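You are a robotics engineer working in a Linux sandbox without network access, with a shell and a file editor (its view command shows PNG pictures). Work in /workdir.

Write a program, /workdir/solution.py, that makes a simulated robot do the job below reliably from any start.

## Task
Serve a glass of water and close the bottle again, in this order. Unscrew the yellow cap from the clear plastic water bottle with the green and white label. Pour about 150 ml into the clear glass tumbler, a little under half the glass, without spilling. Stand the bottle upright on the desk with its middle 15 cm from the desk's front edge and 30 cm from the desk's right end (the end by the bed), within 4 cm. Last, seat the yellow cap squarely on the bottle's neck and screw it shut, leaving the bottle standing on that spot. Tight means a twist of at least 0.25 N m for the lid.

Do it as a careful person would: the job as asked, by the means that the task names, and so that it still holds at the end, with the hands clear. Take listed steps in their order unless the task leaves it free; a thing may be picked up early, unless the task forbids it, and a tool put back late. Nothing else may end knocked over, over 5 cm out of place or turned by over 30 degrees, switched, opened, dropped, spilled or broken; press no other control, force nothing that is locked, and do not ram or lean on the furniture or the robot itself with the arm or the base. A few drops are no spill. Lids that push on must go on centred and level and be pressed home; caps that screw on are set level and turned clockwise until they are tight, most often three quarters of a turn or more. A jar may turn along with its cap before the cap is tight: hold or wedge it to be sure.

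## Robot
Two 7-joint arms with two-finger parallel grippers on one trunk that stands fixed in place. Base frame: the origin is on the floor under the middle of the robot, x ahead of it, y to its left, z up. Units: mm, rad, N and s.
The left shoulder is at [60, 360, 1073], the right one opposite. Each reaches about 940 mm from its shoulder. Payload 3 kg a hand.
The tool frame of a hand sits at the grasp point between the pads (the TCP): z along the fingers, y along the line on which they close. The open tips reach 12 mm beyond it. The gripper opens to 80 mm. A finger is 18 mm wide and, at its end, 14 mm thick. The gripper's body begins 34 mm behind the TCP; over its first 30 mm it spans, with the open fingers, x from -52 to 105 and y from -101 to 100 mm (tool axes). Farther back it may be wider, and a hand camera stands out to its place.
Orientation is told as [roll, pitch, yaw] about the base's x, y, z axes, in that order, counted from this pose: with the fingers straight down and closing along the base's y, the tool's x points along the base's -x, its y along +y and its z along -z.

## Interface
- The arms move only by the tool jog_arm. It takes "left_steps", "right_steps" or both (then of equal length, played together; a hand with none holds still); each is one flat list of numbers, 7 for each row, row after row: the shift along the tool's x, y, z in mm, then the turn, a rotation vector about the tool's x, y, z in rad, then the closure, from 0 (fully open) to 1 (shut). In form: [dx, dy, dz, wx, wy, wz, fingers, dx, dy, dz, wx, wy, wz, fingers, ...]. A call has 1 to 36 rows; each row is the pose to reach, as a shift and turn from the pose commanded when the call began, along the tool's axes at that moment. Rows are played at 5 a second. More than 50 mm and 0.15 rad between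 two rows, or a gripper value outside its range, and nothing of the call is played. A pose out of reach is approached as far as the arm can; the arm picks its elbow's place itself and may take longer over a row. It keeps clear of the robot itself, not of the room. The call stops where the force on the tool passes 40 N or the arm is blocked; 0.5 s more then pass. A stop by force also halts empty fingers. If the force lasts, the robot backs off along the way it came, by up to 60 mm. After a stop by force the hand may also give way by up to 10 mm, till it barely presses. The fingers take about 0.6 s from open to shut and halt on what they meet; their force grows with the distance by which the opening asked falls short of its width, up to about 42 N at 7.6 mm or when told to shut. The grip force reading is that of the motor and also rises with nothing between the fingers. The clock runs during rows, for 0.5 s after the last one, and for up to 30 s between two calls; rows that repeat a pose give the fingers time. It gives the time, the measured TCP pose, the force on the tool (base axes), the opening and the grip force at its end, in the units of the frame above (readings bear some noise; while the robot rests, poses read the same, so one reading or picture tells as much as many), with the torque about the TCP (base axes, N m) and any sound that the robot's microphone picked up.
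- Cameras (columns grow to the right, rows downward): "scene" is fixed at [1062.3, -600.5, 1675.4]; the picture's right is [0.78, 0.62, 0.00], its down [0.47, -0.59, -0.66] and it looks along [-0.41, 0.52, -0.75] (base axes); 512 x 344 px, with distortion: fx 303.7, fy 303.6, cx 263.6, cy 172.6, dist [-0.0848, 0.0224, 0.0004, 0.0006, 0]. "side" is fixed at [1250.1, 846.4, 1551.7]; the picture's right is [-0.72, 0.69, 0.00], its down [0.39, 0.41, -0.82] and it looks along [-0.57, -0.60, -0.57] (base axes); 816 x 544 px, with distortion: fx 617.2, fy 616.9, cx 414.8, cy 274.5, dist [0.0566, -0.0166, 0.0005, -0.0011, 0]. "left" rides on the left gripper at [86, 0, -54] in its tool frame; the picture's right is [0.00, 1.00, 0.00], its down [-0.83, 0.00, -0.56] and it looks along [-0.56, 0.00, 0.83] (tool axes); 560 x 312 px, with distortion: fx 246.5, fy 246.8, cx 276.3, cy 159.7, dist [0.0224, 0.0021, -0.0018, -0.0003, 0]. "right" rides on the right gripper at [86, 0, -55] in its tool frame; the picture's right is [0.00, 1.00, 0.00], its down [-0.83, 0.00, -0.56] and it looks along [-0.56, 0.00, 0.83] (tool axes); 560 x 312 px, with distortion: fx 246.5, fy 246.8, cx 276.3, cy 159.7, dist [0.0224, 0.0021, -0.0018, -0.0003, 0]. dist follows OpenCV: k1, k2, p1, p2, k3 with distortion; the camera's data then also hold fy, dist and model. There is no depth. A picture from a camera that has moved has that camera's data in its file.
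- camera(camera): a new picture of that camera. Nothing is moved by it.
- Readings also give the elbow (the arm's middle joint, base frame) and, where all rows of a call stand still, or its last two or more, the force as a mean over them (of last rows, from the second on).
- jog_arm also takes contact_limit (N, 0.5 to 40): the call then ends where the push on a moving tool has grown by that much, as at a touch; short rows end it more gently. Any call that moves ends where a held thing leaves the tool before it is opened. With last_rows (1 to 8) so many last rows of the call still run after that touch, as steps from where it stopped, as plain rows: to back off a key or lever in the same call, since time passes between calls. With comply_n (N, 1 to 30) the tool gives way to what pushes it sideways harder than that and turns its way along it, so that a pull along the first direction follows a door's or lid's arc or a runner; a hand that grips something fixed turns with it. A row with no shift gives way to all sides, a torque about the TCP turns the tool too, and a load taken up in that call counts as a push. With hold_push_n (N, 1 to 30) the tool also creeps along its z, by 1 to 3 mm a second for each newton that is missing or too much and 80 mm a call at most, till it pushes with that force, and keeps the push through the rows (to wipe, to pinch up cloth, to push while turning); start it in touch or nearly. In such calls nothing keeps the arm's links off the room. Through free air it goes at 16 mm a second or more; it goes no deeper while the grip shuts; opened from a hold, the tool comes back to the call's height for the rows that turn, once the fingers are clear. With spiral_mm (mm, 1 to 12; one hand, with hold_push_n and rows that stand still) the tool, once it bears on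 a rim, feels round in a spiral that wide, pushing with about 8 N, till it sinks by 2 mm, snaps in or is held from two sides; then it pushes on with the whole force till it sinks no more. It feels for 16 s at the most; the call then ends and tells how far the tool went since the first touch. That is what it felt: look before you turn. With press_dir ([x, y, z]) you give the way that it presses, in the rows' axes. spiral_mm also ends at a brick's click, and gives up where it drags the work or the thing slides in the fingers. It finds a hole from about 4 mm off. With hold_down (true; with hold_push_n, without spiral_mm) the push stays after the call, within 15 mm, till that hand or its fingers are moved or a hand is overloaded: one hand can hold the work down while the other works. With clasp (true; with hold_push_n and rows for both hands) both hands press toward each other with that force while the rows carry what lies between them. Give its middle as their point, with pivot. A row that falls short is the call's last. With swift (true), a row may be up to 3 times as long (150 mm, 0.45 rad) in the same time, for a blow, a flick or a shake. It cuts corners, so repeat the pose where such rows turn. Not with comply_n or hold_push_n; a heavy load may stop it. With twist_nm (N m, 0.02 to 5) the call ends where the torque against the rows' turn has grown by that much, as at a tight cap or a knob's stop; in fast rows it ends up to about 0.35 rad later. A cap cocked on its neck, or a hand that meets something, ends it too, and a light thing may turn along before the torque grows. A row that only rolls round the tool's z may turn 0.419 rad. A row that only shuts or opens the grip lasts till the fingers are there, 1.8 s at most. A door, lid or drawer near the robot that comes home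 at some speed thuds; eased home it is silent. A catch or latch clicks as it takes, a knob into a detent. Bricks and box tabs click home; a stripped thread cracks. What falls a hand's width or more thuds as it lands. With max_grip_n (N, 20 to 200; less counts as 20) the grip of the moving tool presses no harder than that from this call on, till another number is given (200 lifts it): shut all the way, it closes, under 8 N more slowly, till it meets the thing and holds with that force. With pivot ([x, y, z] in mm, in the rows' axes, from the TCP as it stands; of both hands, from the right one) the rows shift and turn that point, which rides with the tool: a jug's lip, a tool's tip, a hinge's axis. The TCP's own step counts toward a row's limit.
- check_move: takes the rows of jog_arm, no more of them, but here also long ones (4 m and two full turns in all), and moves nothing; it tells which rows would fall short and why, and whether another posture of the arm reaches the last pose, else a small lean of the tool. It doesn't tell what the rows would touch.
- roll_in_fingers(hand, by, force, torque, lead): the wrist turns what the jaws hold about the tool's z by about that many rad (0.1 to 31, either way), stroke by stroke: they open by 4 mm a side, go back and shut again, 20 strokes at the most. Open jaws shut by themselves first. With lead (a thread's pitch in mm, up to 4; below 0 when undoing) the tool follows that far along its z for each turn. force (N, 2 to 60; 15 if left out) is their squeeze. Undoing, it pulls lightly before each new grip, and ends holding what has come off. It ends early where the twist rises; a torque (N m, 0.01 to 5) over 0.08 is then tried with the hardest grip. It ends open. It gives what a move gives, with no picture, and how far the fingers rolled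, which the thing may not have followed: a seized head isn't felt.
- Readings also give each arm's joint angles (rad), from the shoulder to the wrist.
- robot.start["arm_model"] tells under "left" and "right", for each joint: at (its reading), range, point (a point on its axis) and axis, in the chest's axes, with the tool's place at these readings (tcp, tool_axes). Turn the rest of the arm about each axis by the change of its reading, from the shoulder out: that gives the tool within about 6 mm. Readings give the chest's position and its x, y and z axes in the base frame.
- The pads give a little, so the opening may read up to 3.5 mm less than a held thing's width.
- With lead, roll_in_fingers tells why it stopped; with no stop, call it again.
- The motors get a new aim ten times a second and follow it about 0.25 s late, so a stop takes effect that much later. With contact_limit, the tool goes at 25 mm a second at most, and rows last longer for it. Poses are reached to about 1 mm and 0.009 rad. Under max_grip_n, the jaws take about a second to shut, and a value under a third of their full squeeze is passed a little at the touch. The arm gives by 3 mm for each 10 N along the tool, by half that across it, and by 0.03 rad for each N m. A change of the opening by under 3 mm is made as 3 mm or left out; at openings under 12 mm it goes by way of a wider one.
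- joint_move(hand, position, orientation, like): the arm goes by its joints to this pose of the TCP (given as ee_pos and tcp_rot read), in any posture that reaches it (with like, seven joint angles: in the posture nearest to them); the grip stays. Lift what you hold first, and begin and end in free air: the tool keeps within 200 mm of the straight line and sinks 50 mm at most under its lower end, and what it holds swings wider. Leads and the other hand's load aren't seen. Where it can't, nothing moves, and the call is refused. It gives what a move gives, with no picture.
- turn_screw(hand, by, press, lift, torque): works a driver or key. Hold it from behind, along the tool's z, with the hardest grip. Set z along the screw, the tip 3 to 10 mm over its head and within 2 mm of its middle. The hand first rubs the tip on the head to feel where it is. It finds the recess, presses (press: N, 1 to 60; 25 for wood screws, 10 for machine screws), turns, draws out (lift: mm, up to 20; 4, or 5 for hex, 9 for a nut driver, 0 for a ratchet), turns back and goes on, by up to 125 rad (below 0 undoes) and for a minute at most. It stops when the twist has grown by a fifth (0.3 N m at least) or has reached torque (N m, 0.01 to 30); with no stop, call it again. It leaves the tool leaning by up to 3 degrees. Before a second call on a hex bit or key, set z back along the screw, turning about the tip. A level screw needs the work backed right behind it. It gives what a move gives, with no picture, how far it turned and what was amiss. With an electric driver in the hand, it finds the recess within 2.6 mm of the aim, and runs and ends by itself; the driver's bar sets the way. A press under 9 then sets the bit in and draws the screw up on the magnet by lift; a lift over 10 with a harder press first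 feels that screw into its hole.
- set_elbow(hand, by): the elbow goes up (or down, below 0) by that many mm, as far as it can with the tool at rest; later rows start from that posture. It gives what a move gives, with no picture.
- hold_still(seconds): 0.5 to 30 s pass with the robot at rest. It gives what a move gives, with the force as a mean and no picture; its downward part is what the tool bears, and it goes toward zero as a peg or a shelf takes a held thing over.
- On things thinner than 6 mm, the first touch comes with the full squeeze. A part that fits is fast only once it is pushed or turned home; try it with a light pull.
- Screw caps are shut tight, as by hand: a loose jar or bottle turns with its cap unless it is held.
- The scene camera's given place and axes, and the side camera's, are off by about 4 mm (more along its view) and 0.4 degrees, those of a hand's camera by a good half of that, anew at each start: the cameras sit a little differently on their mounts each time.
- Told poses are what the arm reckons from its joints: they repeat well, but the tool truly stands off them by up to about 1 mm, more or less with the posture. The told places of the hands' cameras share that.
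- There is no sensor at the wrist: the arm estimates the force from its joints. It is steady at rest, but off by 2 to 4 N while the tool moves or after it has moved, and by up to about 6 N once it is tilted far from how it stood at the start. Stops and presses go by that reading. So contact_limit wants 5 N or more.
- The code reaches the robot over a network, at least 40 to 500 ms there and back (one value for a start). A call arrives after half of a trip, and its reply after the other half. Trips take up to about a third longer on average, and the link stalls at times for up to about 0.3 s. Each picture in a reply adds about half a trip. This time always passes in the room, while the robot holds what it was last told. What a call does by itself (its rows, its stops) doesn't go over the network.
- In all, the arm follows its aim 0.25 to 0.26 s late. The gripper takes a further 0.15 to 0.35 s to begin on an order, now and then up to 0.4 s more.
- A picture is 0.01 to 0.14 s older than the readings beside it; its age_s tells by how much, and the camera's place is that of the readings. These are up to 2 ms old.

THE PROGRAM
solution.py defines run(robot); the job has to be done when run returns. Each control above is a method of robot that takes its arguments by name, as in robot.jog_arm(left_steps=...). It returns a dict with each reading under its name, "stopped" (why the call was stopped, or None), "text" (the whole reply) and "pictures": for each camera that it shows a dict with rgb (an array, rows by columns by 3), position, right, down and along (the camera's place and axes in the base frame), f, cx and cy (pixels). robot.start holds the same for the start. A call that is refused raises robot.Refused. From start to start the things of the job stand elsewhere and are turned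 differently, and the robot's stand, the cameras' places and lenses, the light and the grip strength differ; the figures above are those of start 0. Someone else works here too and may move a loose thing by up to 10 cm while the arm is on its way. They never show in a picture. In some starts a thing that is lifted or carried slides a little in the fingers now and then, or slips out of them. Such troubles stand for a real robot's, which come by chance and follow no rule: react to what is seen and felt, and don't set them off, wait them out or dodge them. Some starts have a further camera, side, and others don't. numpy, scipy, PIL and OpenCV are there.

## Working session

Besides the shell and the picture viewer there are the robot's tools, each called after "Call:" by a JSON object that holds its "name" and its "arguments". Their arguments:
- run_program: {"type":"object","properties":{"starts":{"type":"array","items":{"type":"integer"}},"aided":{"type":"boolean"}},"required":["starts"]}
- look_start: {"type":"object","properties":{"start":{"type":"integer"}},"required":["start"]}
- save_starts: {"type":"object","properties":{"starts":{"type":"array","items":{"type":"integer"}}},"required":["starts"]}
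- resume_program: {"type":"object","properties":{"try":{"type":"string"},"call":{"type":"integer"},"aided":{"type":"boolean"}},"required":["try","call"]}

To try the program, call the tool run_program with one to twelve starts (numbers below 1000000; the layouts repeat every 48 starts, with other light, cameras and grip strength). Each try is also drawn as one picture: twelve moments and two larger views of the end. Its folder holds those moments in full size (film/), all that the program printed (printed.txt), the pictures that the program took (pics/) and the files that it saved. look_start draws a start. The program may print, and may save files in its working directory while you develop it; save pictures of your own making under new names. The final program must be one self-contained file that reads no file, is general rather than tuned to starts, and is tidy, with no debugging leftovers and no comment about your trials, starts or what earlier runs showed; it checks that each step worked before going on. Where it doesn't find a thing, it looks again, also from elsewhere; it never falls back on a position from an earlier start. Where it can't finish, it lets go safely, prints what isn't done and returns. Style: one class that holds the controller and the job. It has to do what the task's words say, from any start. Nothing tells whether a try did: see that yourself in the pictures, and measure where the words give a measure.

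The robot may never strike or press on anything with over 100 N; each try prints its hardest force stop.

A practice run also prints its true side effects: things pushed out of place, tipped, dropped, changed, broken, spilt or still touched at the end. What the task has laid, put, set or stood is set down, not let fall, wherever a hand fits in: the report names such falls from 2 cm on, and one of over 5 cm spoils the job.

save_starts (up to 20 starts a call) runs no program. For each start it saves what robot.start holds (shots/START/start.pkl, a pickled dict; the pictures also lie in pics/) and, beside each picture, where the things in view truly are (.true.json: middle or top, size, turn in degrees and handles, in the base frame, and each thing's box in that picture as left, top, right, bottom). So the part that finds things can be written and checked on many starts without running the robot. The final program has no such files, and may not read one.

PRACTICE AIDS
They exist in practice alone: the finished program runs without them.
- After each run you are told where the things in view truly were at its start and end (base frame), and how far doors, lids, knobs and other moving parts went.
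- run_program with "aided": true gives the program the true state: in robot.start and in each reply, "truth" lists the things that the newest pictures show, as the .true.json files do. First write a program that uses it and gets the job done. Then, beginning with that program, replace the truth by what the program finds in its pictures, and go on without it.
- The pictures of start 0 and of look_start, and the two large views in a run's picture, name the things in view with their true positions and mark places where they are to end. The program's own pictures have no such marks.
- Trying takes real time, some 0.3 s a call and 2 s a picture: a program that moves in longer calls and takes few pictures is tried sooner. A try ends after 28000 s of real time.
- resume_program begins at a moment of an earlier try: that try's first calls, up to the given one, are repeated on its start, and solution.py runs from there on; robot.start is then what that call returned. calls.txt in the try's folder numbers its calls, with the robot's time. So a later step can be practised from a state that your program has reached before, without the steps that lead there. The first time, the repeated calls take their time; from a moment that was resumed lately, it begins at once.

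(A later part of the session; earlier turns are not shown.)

```bash
cd /workdir && cat src/a_head.py src/f_job.py
```

```text
"""Serve a glass of water and close the bottle again.

The left hand holds the bottle from the side (its camera below the fingers) and pours.
The right hand turns the cap from above and lays it aside meanwhile; its camera watches the desk and the water.
Where a hand cannot reach to pour, or to see the glass well, the arms swap their parts meanwhile. The controller then
mirrors the world, so that LEFT always names the hand that has the bottle, and RIGHT the one that watches.
All lengths are in mm and in the base frame unless a comment says otherwise.
"""
import functools
import itertools

import cv2
import numpy as np
from scipy.spatial.transform import Rotation, Slerp

LEFT, RIGHT = "left", "right"
UP = np.array([0.0, 0.0, 1.0])
FINGERS_DOWN = np.diag([-1.0, 1.0, -1.0])
CAMERA_PLACE = np.array([86.0, 0.0, -55.0])  # in the tool's axes

# The job.
POUR_ML = 150.0
SPOT_FROM_CORNER = np.array([150.0, 300.0])
SPOT_LEEWAY = 28.0
TIGHT_NM = 0.45
STEPS = ("unscrewing the cap", "pouring the water", "standing the bottle on its spot", "screwing the cap shut")

# The room and the things. Heights of things count from the desk top.
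DESK_Z = 780.0
EDGE_SHADE = 5.0  # the cloth's colours fade so far inside the desk's edges
FREE_DEPTH = 270.0  # behind this strip along the front edge lies clutter
CLUTTER_HEIGHT = 65.0
TALL_DEPTH = 430.0  # from here on stand the computer and the monitors
GLASS_HEIGHT, GLASS_RIM, GLASS_FOOT = 92.0, 38.7, 30.6
WELL_FLOOR, WELL_RADII = 11.5, (31.0, 38.2)  # the glass's inside
LEVELS = np.arange(4, 80, 0.5)
BOTTLE_HEIGHT, BOTTLE_RADIUS, MOUTH_RADIUS = 213.0, 32.0, 12.0
LABEL_BOTTOM, LABEL_TOP = 63.2, 112.0
RING_BOTTOM, RING_TOP = 199.3, 202.7  # the yellow ring that stays on the neck
CAP_TOP, CAP_HEIGHT, CAP_RADIUS = 216.5, 13.0, 15.8
THREAD_PITCH = 3.0
SHUT_GAP, SEATED_GAP = 2.2, 5.6  # between ring and cap

# The flow: each rad of tilt past its onset lets so many ml out, which take so many seconds to follow.
ML_PER_RAD, FLOW_LAG = 1090.0, 3.3
FIRST_TILT, LAST_TILT = np.radians(60), np.radians(97)

# Places and yaws from which the hands look down, high over everything on the desk.
CORNER_VIEWS = ((770, -250, 1130, -1.4), (700, -330, 1160, -0.9), (620, -380, 1160, -1.6), (560, -420, 1180, -0.2))
DESK_VIEWS = {
    LEFT: ((650, 270, 1190, 0), (660, 440, 1190, 0), (690, 330, 1170, 0.9), (670, 130, 1170, -0.8),
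           (560, 200, 1180, 0)),
    RIGHT: ((650, -120, 1160, 0), (680, -60, 1150, 0.9), (680, -300, 1130, 0.4))}
LEFT_REST, RIGHT_REST = (440, 60, 127), (540, -20, 20)  # from the shoulders
FAR_LEFT = 150.0  # from this y on, the left hand has the better view of the glass
LOOK_HEIGHT = 42.0  # of the right tool over a cap or a neck that it aims at

# How the things are held. The open bottle buckles in a hard grip.
HOLD_HEIGHT, HOLD_SHORT, HOLD_PITCH = 132.0, 4.0, 0.14
BOTTLE_GRIP_N, CAP_GRIP_N = 20, 30
CAP_HOLD_HEIGHT = 213.5
LOW_LIFT, HIGH_LIFT, CARRY_STEP = 20.0, 115.0, 30.0
FLIP_LEANS = (0.42, -0.96)

# Balls (x, y, z, radius) that fill the bottle, the hand and the arm's links, each in its own axes.
BOTTLE_BALLS = np.array(
    [(0, 0, z, 32) for z in (32, 60, 88, 112, 132)] + [(0, 0, 160, 25), (0, 0, 180, 18), (0, 0, 199, 17)]
    + [(22 * np.cos(a), 22 * np.sin(a), 9, 9) for a in np.arange(8) * np.pi / 4], float)
HAND_BALLS = np.array(
    [(x, y, z, 10) for x, z in ((-13, -44), (13, -44), (-22, -85), (22, -85)) for y in np.linspace(-91, 91, 7)]
    + [(0, y, z, 11) for y, z in ((-45, 1), (45, 1), (-55, -22), (55, -22))]
    + [(86, 0, -62, 24), (56, 0, -86, 12), (-34, 0, -60, 22), (0, 0, -122, 45), (0, 0, -165, 45), (0, 0, -215, 46)],
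    float)
WRIST_BALLS = np.array([(0, -5, 0, 56), (-50, 0, 5, 50), (-88, 0, -20, 52)], float)
FOREARM_BALLS = np.array([(0, 0, -380, 70), (0, 0, -300, 60), (0, 0, -230, 58), (0, 40, -180, 45), (0, 75, -120, 38),
                          (0, 80, -60, 38), (0, 75, 0, 55), (0, 30, 0, 55)], float)
UPPER_ARM_BALLS = np.array([(0, -50, 0, 75), (0, 50, 0, 75), (-60, 0, -70, 70), (-82, 0, -160, 70)], float)


class WaterServer:
    """Holds the controller and the job."""

    def __init__(self, robot):
        self.robot = robot
        self.state = {}
        self.take_reply(robot.start)
        self.mirrored = False
        self.closure = {LEFT: 0.0, RIGHT: 0.0}
        models, chest = robot.start["arm_model"], np.array(robot.start["chest position"])
        self.shoulder = {hand: chest + model["point"][0] for hand, model in models.items()}
        self.handedness = {hand: np.sign(model["axis"][0][2]) for hand, model in models.items()}
        self.limits = np.array(models[LEFT]["range"])
        self.start_joints = self.joints(LEFT)
        self.mount_error = {(hand, mirrored): np.zeros(3)  # of the hands' cameras, in the tools' axes
                            for hand in (LEFT, RIGHT) for mirrored in (False, True)}
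        self.corner = None  # the desk's front right corner
        self.glass = None
        self.glass_clearness = 0.27  # the least that is expected of it in a picture
        self.bottle = None
        self.cap = None  # where it lies on the desk
        self.heading = None  # the way the left fingers point while they hold the upright bottle
        self.holding = False
        self.first_hold = None  # where the label showed the bottle's foot just after it was gripped
        self.slide = 0.0  # how far the bottle has sunk in the fingers since
        self.pour_plan, self.tilt = None, 0.0
        self.level, self.poured = 0.0, 0.0
        self.leeway = SPOT_LEEWAY
        self.steps_done = 0


    # ---------------------------------------------------------------- finding things

    def go_right(self, position, yaws, lean=0.0):
        """Brings the right hand to a place, with the first of these yaws that leaves it room. Tells if it could."""
        room, ways, _ = self.right_ways([(position, yaw, lean) for yaw in yaws])
        best = np.argmax(np.minimum(room, 10) - 0.1 * np.arange(len(yaws)))
        if room[best] > 0:
            self.travel(RIGHT, *ways[best], speed=240, turn_speed=0.7)
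        return room[best] > 0

    def park_right(self):
        if not self.go_right(self.shoulder[RIGHT] + RIGHT_REST, [0.9, 0.0, 1.8], 0.25):
            raise RuntimeError("the right hand finds no free way")

    def raise_left(self):
        self.swing(LEFT, (self.shoulder[LEFT] + LEFT_REST, self.from_above(0)), self.start_joints)

    def go_to_view(self, place, height, elevation, distance, **wishes):
        """Brings the right camera to where it sees a point. Tells if it could."""
        way = self.plan_view(self.at_height(place, height), elevation, distance, **wishes)
        if way is not None:
            self.travel(RIGHT, *way, speed=240, turn_speed=0.7)
        return way is not None

    def look_down(self, hand, view):
        self.travel(hand, (np.array(view[:3], float), self.from_above(view[3])), speed=240, turn_speed=0.7)
        return self.picture(hand)

    def desk_places(self, step):
        return self.grid(self.corner + self.reflect([155, 620]), [145, 610], step)

    def find_corner(self):
        for view in CORNER_VIEWS:
            corner, clearness = self.see_corner(self.look_down(RIGHT, view))
            if clearness > 0.7:
                self.corner = corner - EDGE_SHADE
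                return
        raise RuntimeError("the desk's corner is not to be seen")

    def find_bottle(self, pictures):
        """Adds pictures from the left hand to these till one of them shows the bottle's cap."""
        for view in DESK_VIEWS[LEFT]:
            pictures.append(self.look_down(LEFT, view))
            place, clearness = max((self.see_cap(picture, self.desk_places(3.0), RING_BOTTOM, CAP_TOP)
                                    for picture in pictures), key=lambda result: result[1])
            if clearness > 0.55:
                self.bottle = place
                self.travel(LEFT, (self.shoulder[LEFT] + LEFT_REST, self.from_above(0)), speed=240)
                return
        raise RuntimeError("the bottle is not to be seen")

    def glass_places(self):
        places = self.desk_places(2.0)
        return places[np.linalg.norm(places - self.bottle, axis=1) > 60]

    def find_glass(self):
        """Looks at the glass's likeliest place from several sides, till two looks agree. Tells if they did."""
        finds, cameras = [], []
        for elevation, distance in ((0.95, 290), (0.95, 290), (1.1, 290), (0.85, 260), (1.1, 360), (0.95, 290)):
            if not any(self.go_to_view(self.glass, 50, elevation, distance, unlike=seen) for seen in (cameras, [])):
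                continue
            picture = self.picture(RIGHT)
            cameras.append(picture["position"])
            place, clearness = self.see_glass([picture], self.grid(self.glass, 10, 2.0))
            rival, rival_clearness = self.see_glass([picture], self.glass_places())
            if rival_clearness > max(clearness + 0.15, 0.55):
                finds, place, clearness = [], rival, rival_clearness
            if clearness > 0.42:
                finds.append((place, clearness))
                self.glass = np.average([find[0] for find in finds], 0, [find[1] ** 2 for find in finds])
            if len(finds) > 1 and sum(find[1] for find in finds) > 1.15:
                return True
        return False

    def seek_glass(self, pictures):
        """Goes by these pictures to look for the glass with the hand that is nearer to it. Tells if it was found."""
        if pictures:
            self.glass = self.see_glass(pictures, self.glass_places())[0]
        if self.glass[1] < FAR_LEFT:
            return self.find_glass()
        self.park_right()
        self.swap_parts()
        try:
            return self.find_glass()
        finally:
            self.attempt(self.park_right)
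            self.swap_parts()
            self.raise_left()

    def survey(self):
        """Finds the desk's corner and the bottle while that is shut, and the glass while that is empty."""
        pictures, further_views = [], list(DESK_VIEWS[RIGHT][1:])
        if self.heading is not None:
            self.raise_left()
        if self.cap is None:
            pictures.append(self.look_down(RIGHT, DESK_VIEWS[RIGHT][0]))
            self.find_corner()
            self.find_bottle(pictures)
        while not (self.poured or self.seek_glass(pictures)):
            if not further_views:
                raise RuntimeError("the glass is not to be seen")
            *position, yaw = further_views.pop(0)
            self.go_right(np.array(position, float), [yaw])
            pictures = [self.picture(RIGHT)]

    def stand_by(self, postures):
        """Takes the right hand out of the way of the left arm in these postures, to where it sees the glass."""
        if not self.go_to_view(self.glass, 50, 0.95, 290, left_postures=postures):
            self.park_right()

    def watch_water(self, postures):
        """Takes the right hand to where it sees the glass from the side while the left arm takes these postures."""
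        for elevation in (0.45, 0.65):
            if self.go_to_view(self.glass, 50, elevation, 240, left_postures=postures):
                return
        raise RuntimeError("there is no place from which to watch the water")

    def glass_stays(self, postures):
        """Stands by and tells if the empty glass is where it was. If it does not show there, it is sought anew."""
        known = self.glass
        self.stand_by(postures)
        if self.poured:
            return True
        picture = self.picture(RIGHT)
        rim = self.at_height(known + GLASS_RIM * self.way(np.arange(12) * np.pi / 6), GLASS_HEIGHT)
        in_sight = np.mean(self.gap_to_rays(rim, picture["position"], self.left_side_balls()) > 20)
        here, nearby = (self.see_glass([picture], self.grid(known, reach, 2.0))[1] for reach in (6, 110))
        if nearby > max(here + 0.15, 0.55) or (in_sight > 0.55 and here < self.glass_clearness * in_sight):
            self.glass_clearness = min(self.glass_clearness, 0.5 * here)  # if it is found again, it is just faint
            if not self.find_glass():
                raise RuntimeError("the glass is no longer to be seen")
            self.stand_by(postures)
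        return np.linalg.norm(self.glass - known) < 9

    def sight_bottle(self, reach):
        """Sees from the open left hand where the bottle stands. Tells if it did."""
        picture, step = self.picture(LEFT), np.array([2.0, 2.0, 1.5])
        foot = self.at_height(self.bottle, 0)
        near, far = (self.see_label(picture, self.grid(foot, [span, span, 6], step), step, True) for span in (4, reach))
        foot, clearness = far if far[1] > near[1] + 0.08 else near
        if clearness > 0.45:
            self.bottle = foot[:2]
        return clearness > 0.45

    def sight_held_bottle(self, guess, reach, step):
        """Where the label shows the foot (ahead, left, up) from where the left hand should hold it, and how well."""
        picture = self.picture(LEFT)
        foot, axes = self.held_bottle(*self.pose(LEFT))
        picture.update({name: picture[name] @ axes for name in ("right", "down", "along")},
                       position=(picture["position"] - foot) @ axes + (DESK_Z - self.slide) * UP)
        foot, clearness = self.see_label(picture, self.grid(guess + DESK_Z * UP, reach, step), step, False)
        return foot - DESK_Z * UP, clearness

    def sight_cap(self, reach):
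        """Looks for the cap on the desk round its last place. Returns the picture if it shows there, else None."""
        picture = self.picture(RIGHT)
        places = self.desk_places(3.0)
        places = np.vstack([self.cap, places[np.linalg.norm(places - self.cap, axis=1) < reach]])
        place, clearness = self.see_cap(picture, places, 0, CAP_HEIGHT)
        if clearness < (0.32 if reach < 50 else 0.45):
            return None
        self.cap = place
        return picture

    def find_cap(self, offsets):
        """Seeks the cap so far to the left of its last place. Returns which side of it is up, or None."""
        last, cameras = self.cap, []
        for offset in offsets:
            target = np.clip(last + [0, offset], self.corner + 60, self.corner + [FREE_DEPTH - 60, 900])
            if self.go_to_view(target, 0, 1.1, 330, unlike=cameras):
                cameras.append(self.pose(RIGHT)[0] + self.pose(RIGHT)[1] @ CAMERA_PLACE)
                picture = self.sight_cap(600) and self.go_to_view(self.cap, 0, 1.0, 200) and self.sight_cap(20)
                if picture:
                    return "open" if self.see_hollow(picture, self.cap) else "top"
        self.cap = last
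        return None

    def sight_shut_cap(self):
        """The place of the cap on the bottle, how well it shows, and its gap to the ring."""
        picture = self.picture(RIGHT)
        place, clearness = self.see_cap(picture, self.grid(self.bottle, 15, 3.0), RING_BOTTOM, CAP_TOP)
        return place, clearness, self.see_gap(picture, place if clearness > 0.3 else self.bottle)
< truncated lines 293-424 >
... that a planner picks, and picks anew if the glass was moved meanwhile."""
        for _ in range(3):
            room, place, heading, _ = planner()
            if room < -2:
                raise RuntimeError("there is no room to stand the bottle")
            if self.carry(place, heading):
                return
        raise RuntimeError("the glass keeps being moved")

    def change_hands(self):
        """Stands the bottle, and has the other hand take it and the arms swap their parts."""
        self.set_down()
        self.park_right()
        self.clear_left()
        self.raise_left()
        self.swap_parts()
        self.raise_left()
        self.take_bottle()

    def tip(self, tilt, speed, turn_speed):
        """Tips the bottle towards the glass, or back. Returns why it was stopped, or None."""
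        positions, axes, _ = self.pour_poses(self.pour_plan, np.linspace(self.tilt, tilt, 40))
        stopped = self.glide(LEFT, positions, axes, speed, turn_speed)
        self.tilt = np.arccos(min(self.held_bottle(*self.pose(LEFT))[1][2, 2], 1)) if stopped else tilt
        return stopped

    def tip_back(self):
        if self.tilt and all(self.tip(0.0, 120, 0.5) for _ in range(3)):
            raise RuntimeError("the bottle cannot be tipped back")

    # ---------------------------------------------------------------- handling the cap

    def unscrew(self, place):
        """Turns the cap off the neck, which is at this place, and lifts it."""
        self.closure[RIGHT] = 0.35
        if not self.go_right(self.at_height(place, CAP_HOLD_HEIGHT + 20), self.cap_yaws()):
            raise RuntimeError("the right hand finds no way to the cap")
        for _ in range(4):
            if self.move(RIGHT, (self.at_height(place, CAP_HOLD_HEIGHT), self.from_above(self.right_attitude()[0])),
                         speed=25, contact_limit=8) and self.pose(RIGHT)[0][2] > DESK_Z + CAP_HOLD_HEIGHT + 7:
                self.shift(RIGHT, 10 * UP, speed=25)
                continue
            self.roll(-9.0, 1.5, -THREAD_PITCH)
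            if self.holds_cap():
                self.grip(RIGHT, 1.0, CAP_GRIP_N)
            stopped = self.shift(RIGHT, 24 * UP, speed=25, contact_limit=10)
            if self.see_gap(self.picture(RIGHT), place) > SEATED_GAP + 2 and not (stopped and self.holds_cap()):
                self.cap = place
                return
            self.grip(RIGHT, 0.35)
        raise RuntimeError("the cap does not come off")

    def carry_cap(self, goal, yaws, lean=0.0):
        """Carries the cap to a point. Tells if it is still held; if not, notes where it was lost."""
        stopped = self.glide(RIGHT, *self.plan_cap_route(goal, yaws, lean), 170, 0.7)
        if stopped or not self.holds_cap():
            self.cap = self.pose(RIGHT)[0][:2]
        return not stopped and self.holds_cap()

    def put_cap_down(self, place):
        """Lays the held cap on the desk. Tells if it got there in the fingers."""
        own_yaw, lean = self.right_attitude()
        lean = lean if abs(lean) > 0.2 else 0.0
        yaws = own_yaw + np.array([0, -0.8, 0.8, -1.6, 1.6, -2.4, 2.4])
        arrived = self.carry_cap(self.at_height(place, self.pinch_height(lean) + 11), yaws, lean)
        if arrived:
            self.shift(RIGHT, -11 * UP, speed=12, contact_limit=5)
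            self.cap = place
        elif self.holds_cap():
            return False
        arrived = arrived and self.holds_cap()
        self.grip(RIGHT, 0.3)
        self.shift(RIGHT, -(LOOK_HEIGHT - CAP_HEIGHT / 2) * self.pose(RIGHT)[1][:, 2], speed=70)
        return arrived

    def pick_cap(self, leans):
        """Takes the cap from the desk, leaning the hand as little as there is room for. Tells if there was room."""
        self.closure[RIGHT] = 0.3
        plan = self.plan_pick(leans)
        if plan is None:
            return False
        way, yaw, lean = plan
        self.travel(RIGHT, *way, speed=240, turn_speed=0.7)
        if self.sight_cap(14) or lean:
            position, axes = self.at_height(self.cap, self.pinch_height(lean)), self.from_above(yaw, lean)
            self.travel(RIGHT, (position - 17 * axes[:, 2], axes), speed=60)
            self.move(RIGHT, (position, axes), speed=25, contact_limit=8)
            self.grip(RIGHT, 1.0, CAP_GRIP_N)
            if not self.holds_cap():
                self.grip(RIGHT, 0.3)
            self.shift(RIGHT, -(15 if self.holds_cap() else 35) * axes[:, 2], speed=70)
        return True

    def turn_cap_over(self):
        """Rolls the upturned cap onto its edge with one swing of the hand, and on over it with a second one."""
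        way, yaw = self.plan_flip()
        before, after = (self.from_above(yaw, lean) for lean in FLIP_LEANS)
        self.travel(RIGHT, *way, speed=240, turn_speed=0.7)
        self.sight_cap(14)
        low = self.at_height(self.cap, self.pinch_height(FLIP_LEANS[0]))
        for _ in range(2):
            self.move(RIGHT, (low + 4 * UP, before), speed=60)
            self.move(RIGHT, (low, before), speed=25, contact_limit=8)
            self.grip(RIGHT, 1.0, CAP_GRIP_N)
            self.move(RIGHT, (low + 16 * UP, before), (low + 16 * UP, after), speed=60)
            self.move(RIGHT, (low, after), speed=12, contact_limit=5)
            self.grip(RIGHT, 0.5)
            low = low - np.append(9 * self.way(yaw), 0)  # where the cap has come to stand
            self.move(RIGHT, (low + 6 * UP, after), speed=60)
        self.cap = low[:2] + 9 * self.way(yaw)
        self.travel(RIGHT, (low + 40 * UP, after), (self.at_height(self.cap, 56), before), speed=70)

    def make_room(self):
        """Stands the bottle far to the left of the fallen cap, so that the left arm is out of the way."""
        cap = self.cap
        self.bring_to(lambda: self.plan_free_spot(lambda places: places[:, 1] > cap[1] + 260))
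        self.set_down()

    def lay_cap_aside(self, side_up=None):
        """Gets the cap to lie with its top up where the right hand can take it while the bottle is on its spot."""
        for _ in range(10):
            rest = self.plan_cap_rest()
            laid = self.holds_cap() and self.put_cap_down(rest)
            if self.holds_cap():
                continue
            self.closure[RIGHT] = 0.3
            if not (laid and side_up and self.sight_cap(14)):
                crowded = self.bottle[1] < self.cap[1] + 240
                side_up = self.find_cap((0, 0) if crowded else (0, 0, -160, 160, 0, -320, 320))
            if side_up == "top" and np.linalg.norm(self.cap - rest) < 45:
                return
            if side_up == "open" and np.linalg.norm(self.cap - rest) < 20:
                self.turn_cap_over()
            elif not (side_up and self.pick_cap((0.0, -0.5, 0.35, -0.9))):
                if self.bottle[1] > self.cap[1] + 240:
                    raise RuntimeError("the cap is out of reach" if side_up else "the cap is not to be seen")
                self.make_room()
        raise RuntimeError("the cap cannot be got ready")

    def seat_cap(self):
        """Brings the held cap to the neck and sets it on the thread. Tells if it sits there."""
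        height = (RING_BOTTOM + RING_TOP) / 2 + LOOK_HEIGHT
        if not self.carry_cap(self.at_height(self.bottle, height + 4), self.cap_yaws()):
            return False
        place, axes = self.bottle, self.from_above(self.right_attitude()[0])
        for _ in range(2):
            seen, clearness = self.see_ring(self.picture(RIGHT), place)
            place = seen if clearness > 0.2 else place
            self.move(RIGHT, (self.at_height(place, height - 4), axes), speed=30)
        for spiral in (0, 6, 10):
            if not self.holds_cap():
                break
            if spiral:
                self.shift(RIGHT, 0 * UP, hold_push_n=6, spiral_mm=spiral)
            else:
                self.move(RIGHT, (self.at_height(place, CAP_HOLD_HEIGHT), axes), speed=12, contact_limit=5)
            if self.holds_cap() and self.see_gap(self.picture(RIGHT), self.pose(RIGHT)[0][:2]) < SEATED_GAP:
                return True
        self.cap = self.bottle
        self.move(RIGHT, (np.append(self.pose(RIGHT)[0][:2], DESK_Z + height), axes), speed=25)
        return False

    def tighten(self):
        """Screws the seated cap shut. Tells if it is; if not, it is off the neck again."""
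        tight = False
        for _ in range(3):
            tight = "torque asked" in self.roll(12.0, TIGHT_NM, THREAD_PITCH)
            if tight:
                break
        self.grip(RIGHT, 0.3)
        self.shift(RIGHT, 34 * UP, speed=60)
        place, clearness, gap = self.sight_shut_cap()
        if tight and gap < SHUT_GAP:
            return True
        self.cap = self.bottle
        if gap < SEATED_GAP + 2 or clearness > 0.45:
            self.unscrew(place)
        return False

    # ---------------------------------------------------------------- the job

    def open_bottle(self):
        def suits(places):
            return self.cap_in_reach(places, 8) & (np.linalg.norm(places - self.corner - SPOT_FROM_CORNER, axis=1) > 60)

        if self.cap is None:
            if (np.linalg.norm(self.plan_free_spot(suits)[1] - self.bottle) > 1
                    or self.gap_to_glass(self.arm_balls(LEFT, self.joints(LEFT))) < 5):
                self.bring_to(lambda: self.plan_free_spot(suits))
                self.set_down()
            self.closure[RIGHT] = 0.35
            self.unscrew(self.centre_over_cap())
        self.lay_cap_aside("top")

    def meter(self):
        """Tips the bottle on in small steps, watching the water rise, till enough of it will have flowed.

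        For many onsets of the flow it reckons what would have flowed, and goes by the one that fits the pictures.
        """
        first = self.picture(RIGHT)
        walls, before, time = [self.far_wall(first, first)], self.poured, self.state["t"]
        onsets = self.tilt + np.arange(0, 0.75, 0.001)
        flowed, misfit, best = np.zeros(len(onsets)), np.zeros(len(onsets)), 0
        for _ in range(60):
            aim = onsets[best] + min(flowed[best] + 60, POUR_ML + 15 - before) / ML_PER_RAD
            step, opening = np.clip(aim - self.tilt, -0.01, 0.035), self.opening(LEFT)
            stopped = self.play(LEFT, *self.pour_poses(self.pour_plan, self.tilt + step * np.array([0.5, 1]))[:2])
            self.tilt += step
            walls.append(self.far_wall(self.picture(RIGHT), first))
            self.level = self.water_level(walls[-3:], self.level)
            flowed += (np.maximum(ML_PER_RAD * (self.tilt - 0.4 * step - onsets) - flowed, 0)
                       * (1 - np.exp((time - self.state["t"]) / FLOW_LAG)))
            misfit = 0.7 * misfit + np.minimum(np.abs(before + flowed - self.volume(self.level)), 25)
            best, time = np.argmin(misfit), self.state["t"]
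            flow = max(ML_PER_RAD * (self.tilt - onsets[best]) - flowed[best], 0) / FLOW_LAG
            self.poured = before + flowed[best] + (0.4 * flow if flowed[best] else 0)
            if stopped or self.opening(LEFT) < opening - 3.2 or self.poured > POUR_ML - 4:
                break
            if self.tilt > LAST_TILT or (self.tilt > np.pi / 2 and not self.level):
                raise RuntimeError("not enough water shows in the glass")

    def needs_water(self):
        return self.poured < POUR_ML - 15

    def pour(self):
        for _ in range(6):
            if not self.needs_water():
                return
            room, self.pour_plan, postures = self.plan_pour(self.joints(LEFT))
            if room < 3 and not self.mirrored:
                self.change_hands()
                continue
            if room < -2:
                raise RuntimeError("there is no room to tip the bottle over the glass")
            start = self.held_bottle(*self.pour_poses(self.pour_plan, np.zeros(1))[:2])[0][0, :2]
            if not (self.carry(start, self.pour_plan[0]) and self.glass_stays(postures[0])):
                continue
            self.watch_water(postures[::2])
            if not self.tip(FIRST_TILT, 90, 0.3) and self.check_hold():
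                self.meter()
            self.tip_back()
            if not self.check_hold():
                self.regrip()
        raise RuntimeError("the bottle keeps slipping")

    def off_spot(self):
        return np.linalg.norm(self.bottle - self.corner - SPOT_FROM_CORNER)

    def stand_on_spot(self):
        if self.mirrored:
            self.bring_to(lambda: self.plan_free_spot(self.cap_in_reach))
            self.change_hands()
        self.bring_to(lambda: self.plan_final_spot(self.joints(LEFT)))
        self.leeway = max(SPOT_LEEWAY, self.off_spot()) + 5
        self.regrip()

    def close_bottle(self):
        for _ in range(5):
            if self.off_spot() > self.leeway:
                self.stand_on_spot()
            if self.pick_cap((0.0,)) and self.holds_cap() and self.seat_cap() and self.tighten():
                return
            self.lay_cap_aside()
        raise RuntimeError("the cap does not go on")

    def ground_bottle(self):
        self.tip_back()
        if self.holding and self.steps_done < len(STEPS):
            self.set_down()

    def clear_right(self):
        if self.holds_cap() and self.closure[RIGHT] == 1:
            self.put_cap_down(self.plan_cap_rest())
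        if self.glass is not None:
            self.park_right()

    def clear_left(self):
        if self.closure[LEFT] or self.pose(LEFT)[0][2] < DESK_Z + BOTTLE_HEIGHT:
            self.release_bottle()
            self.travel(LEFT, *self.plan_retreat(), speed=90)

    def last_look(self):
        if self.go_to_view(self.bottle, CAP_TOP, 0.9, 200) and self.sight_shut_cap()[1] < 0.4:
            print("The shut bottle no longer shows on its spot.")

    def work(self):
        self.survey()
        self.take_bottle()
        for step in (self.open_bottle, self.pour, self.stand_on_spot, self.close_bottle)[self.steps_done:]:
            step()
            self.steps_done += 1

    def attempt(self, action):
        """Tells if an action went through, and prints why not."""
        try:
            action()
        except (RuntimeError, ValueError, IndexError, self.robot.Refused) as trouble:
            print(f"Trouble: {trouble}.")
            return False
        return True

    def serve(self):
        """Works and lets go. After a trouble it begins afresh with the step that it had come to."""
        for _ in range(3):
            done = self.attempt(self.work)
            standing, right_clear = self.attempt(self.ground_bottle), self.attempt(self.clear_right)
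            if not (standing and self.attempt(self.clear_left) and right_clear) or done:
                break
        if done:
            self.attempt(self.last_look)
        else:
            print(f"Not done: {', '.join(STEPS[self.steps_done:])}.")


def run(robot):
    WaterServer(robot).serve()
```

```bash
cd /workdir && sed -n 180,320p src/f_job.py; cat ed.py; cat mk.sh; cat exp_head.py
```

```text
        """The place of the cap on the bottle, how well it shows, and its gap to the ring."""
        picture = self.picture(RIGHT)
        place, clearness = self.see_cap(picture, self.grid(self.bottle, 15, 3.0), RING_BOTTOM, CAP_TOP)
        return place, clearness, self.see_gap(picture, place if clearness > 0.3 else self.bottle)

    def centre_over_cap(self):
        """Looks at the cap on the bottle with the hand turned several ways, which tells how its camera is off."""
        position = self.at_height(self.bottle, (RING_BOTTOM + CAP_TOP) / 2 + LOOK_HEIGHT)
        main_yaw = self.cap_yaws()[0]
        side = 1 if self.right_attitude()[0] > main_yaw else -1
        rows, places = [], []
        for turn in (1.5, 0, -1.5, -0.8, 0.8):
            if self.go_right(position, [main_yaw + side * turn]):
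                place, clearness, _ = self.sight_shut_cap()
                if clearness > 0.38:
                    rows.append(np.hstack([np.eye(2), self.pose(RIGHT)[1][:2, :2]]))
                    places.append(place)
            if len(rows) > 1 and np.linalg.cond(np.vstack(rows)) < 3.5:
                fit = np.linalg.lstsq(np.vstack(rows), np.concatenate(places), rcond=None)[0]
                self.mount_error[RIGHT, self.mirrored][:2] += fit[2:]
                return fit[:2]
        raise RuntimeError("the cap on the bottle is not to be seen")

    # ---------------------------------------------------------------- handling the bottle

    def take_bottle(self):
        for _ in range(4):
            room, self.heading, first, last = self.plan_grasp(self.choose_side())
            if room < -4:
                raise RuntimeError("the left hand has no room to take the bottle")
            high, behind, _ = self.approach_poses(self.bottle, self.heading)
            postures = np.array([(self.joints(LEFT) + first) / 2, first, (first + last) / 2, last])
            if not self.glass_stays(postures):
                continue
            self.swing(LEFT, high, first)
            self.travel(LEFT, behind)
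            expected = self.bottle
            seen = self.sight_bottle(120)
            if seen and np.linalg.norm(self.bottle - expected) < 16:
                self.close_in(55)
                return
            self.travel(LEFT, high)
            if not seen:
                self.park_right()
                self.raise_left()
                self.find_bottle([])
        raise RuntimeError("the bottle is not where it was seen")

    def close_in(self, distance):
        """Brings the open left hand round the standing bottle from so far behind it, looking as it nears, and grips."""
        for short, reach in ((distance, 50), (min(distance, 14), 14), (0, 0)):
            position, axes = self.upright_pose(self.bottle, self.heading)
            self.travel(LEFT, (position - np.append(short * self.way(self.heading), 0), axes), speed=60)
            if reach and not (self.sight_bottle(reach) or self.sight_bottle(2 * reach)):
                raise RuntimeError("the bottle does not stand before the left hand")
        self.grip(LEFT, 1.0, BOTTLE_GRIP_N)
        self.holding = self.holds_bottle()
        if not self.holding:
            raise RuntimeError("the left hand missed the bottle")
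        self.first_hold = self.sight_held_bottle(np.array([6.0, 0, 0]), [8, 6, 6], np.full(3, 1.5))[0]

    def check_hold(self):
        """Sees how far the bottle has sunk in the fingers. Tells if it is still held well."""
        foot, clearness = self.sight_held_bottle(self.first_hold, [0, 3, 13], np.array([0.01, 1.5, 1.0]))
        if clearness < 0.4 or not self.holds_bottle():
            return False
        self.slide = max(self.first_hold[2] - foot[2], 0.0)
        if not self.tilt:  # the hanging bottle is in the middle of the fingers, whatever the camera says
            self.mount_error[LEFT, self.mirrored][1] += 0.7 * foot[1]
            self.first_hold[1] = 0.3 * foot[1]
        return self.slide < (9 if self.tilt else 4.5)

    def set_down(self):
        """Lowers the upright bottle till it stands."""
        foot, axes = self.held_bottle(*self.pose(LEFT))
        self.bottle, self.heading = self.plan_descent(), self.bearing(axes[:, 0])
        if np.linalg.norm(self.bottle - foot[:2]) > 1:
            self.move(LEFT, self.upright_pose(self.bottle, self.heading, foot[2] - DESK_Z), speed=45)
        if foot[2] > DESK_Z + LOW_LIFT + 5:
            self.move(LEFT, self.upright_pose(self.bottle, self.heading, LOW_LIFT), speed=45)
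        for _ in range(2):
            self.move(LEFT, self.upright_pose(self.bottle, self.heading, -6), speed=15, contact_limit=5)
            if self.held_bottle(*self.pose(LEFT))[0][2] < DESK_Z + 3:
                break

    def release_bottle(self):
        self.grip(LEFT, 0.0)
        self.holding, self.slide = False, 0.0

    def regrip(self):
        """Stands the bottle where it is, lets it settle by itself, and takes it afresh."""
        self.set_down()
        self.release_bottle()
        position, axes = self.upright_pose(self.bottle, self.heading)
        distances = np.array([55.0, 40, 25, 10, 0])
        backs = np.append(self.way(self.heading), 0) * distances[:, None]
        ways = position - np.linspace(0, 1, 5)[:, None] * backs[:, None]
        room = self.rate(LEFT, self.joints(LEFT), ways, np.broadcast_to(axes, ways.shape + (3,)),
                         avoid=self.arm_balls(RIGHT, self.joints(RIGHT)))[0]
        best = np.argmax(np.minimum(room, 6) + distances / 100)
        self.shift(LEFT, -backs[best], speed=45)
        self.close_in(distances[best])

    def walk(self, positions, axes):
        """Takes the bottle along a path in short steps. Tells if it stayed put; if not, ends where it can stand."""
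        run = np.append(0, np.cumsum(np.linalg.norm(np.diff(positions, axis=0), axis=1) + 1e-3))
        stops = np.linspace(0, run[-1], 1 + int(np.ceil(run[-1] / CARRY_STEP)))
        poses = zip(np.stack([np.interp(stops, run, column) for column in positions.T], -1),
                    Slerp(run, Rotation.from_matrix(axes))(stops).as_matrix())
        held, opening = True, self.opening(LEFT)
        for pose in poses:
            before = self.held_bottle(*self.pose(LEFT))[0][:2]
            stopped = self.move(LEFT, pose, speed=52, turn_speed=0.3)
            narrowing = opening - self.opening(LEFT)  # the bottle tapers above where it is gripped
            held = held and not stopped and narrowing < 3.2 and (abs(narrowing) < 0.8 or self.check_hold())
            halfway = (before + self.held_bottle(*self.pose(LEFT))[0][:2]) / 2
            on_desk = halfway[0] > self.corner[0] + (25 if narrowing < 2 else 10)
            if not held and on_desk and np.linalg.norm(halfway - self.glass) > 78:
                self.shift(LEFT, np.append(before - halfway, 0), speed=52)  # rights a bottle that was dragged
                break
        return held

    def carry(self, place, heading):
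        """Carries the bottle to over a place. If it slips on the way, it is stood and taken afresh."""
        for _ in range(6):
            positions, axes, postures = self.plan_route(place, heading)
            if not self.glass_stays(postures[::3]):
                return False
            if self.walk(positions, axes) and self.check_hold():
                self.bottle, self.heading = place, heading
                return True
            self.regrip()
        raise RuntimeError("the bottle keeps slipping")

    def bring_to(self, planner):
        """Carries the bottle to the place that a planner picks, and picks anew if the glass was moved meanwhile."""
        for _ in range(3):
            room, place, heading, _ = planner()
            if room < -2:
                raise RuntimeError("there is no room to stand the bottle")
            if self.carry(place, heading):
def sub(f,a,b,n=1):
    s=open(f).read();assert s.count(a)>=1,(f,a);assert n==0 or s.count(a)==n,(f,a,s.count(a));open(f,'w').write(s.replace(a,b))
A,B,C,D,E_,F='src/a_head.py','src/b_geom.py','src/c_ctrl.py','src/d_plan.py','src/e_see.py','src/f_job.py'
#!/bin/bash
cd /workdir
OMP_NUM_THREADS=1 python3 mock.py "range(0,48,2)" "${1:-lambda i:{\}}" > /tmp/m1.txt 2>&1 & OMP_NUM_THREADS=1 python3 mock.py "range(1,48,2)" "${1:-lambda i:{\}}" > /tmp/m2.txt 2>&1; wait
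sort -n /tmp/m1.txt /tmp/m2.txt | grep -v ' ok .*{}' | cut -c1-330; echo "clean: $(cat /tmp/m1.txt /tmp/m2.txt | grep -c ' ok .*{}')"
def show(tag, r):
    T = {t["name"]: t for t in r.get("truth") or []}
    b, l = T.get("water bottle", {}), T.get("lid", {})
    print(tag, "t", r.get("t"), "L", r.get("left_grip_width"), r.get("left_finger_force"), "R", r.get("right_ee_pos"), r.get("right_grip_width"), "|", r.get("fingers rolled"), r.get("strokes"), r.get("stopped"), "|", b.get("centre"), b.get("yaw"), b.get("tilt"), l.get("centre"), l.get("yaw"))
def roll(robot, by, torque=1.5, force=20):
    try:
        show(f"roll {by}", robot.roll_in_fingers(hand="right", by=by, force=force, torque=torque, lead=-3.0))
    except robot.Refused as e:
        print("refused:", e)
        show("after", robot.hold_still(seconds=0.5))
def left(robot, n):
    show(f"grip {n}", robot.jog_arm(left_steps=[0, 0, 0, 0, 0, 0, 1.0], max_grip_n=n))
```

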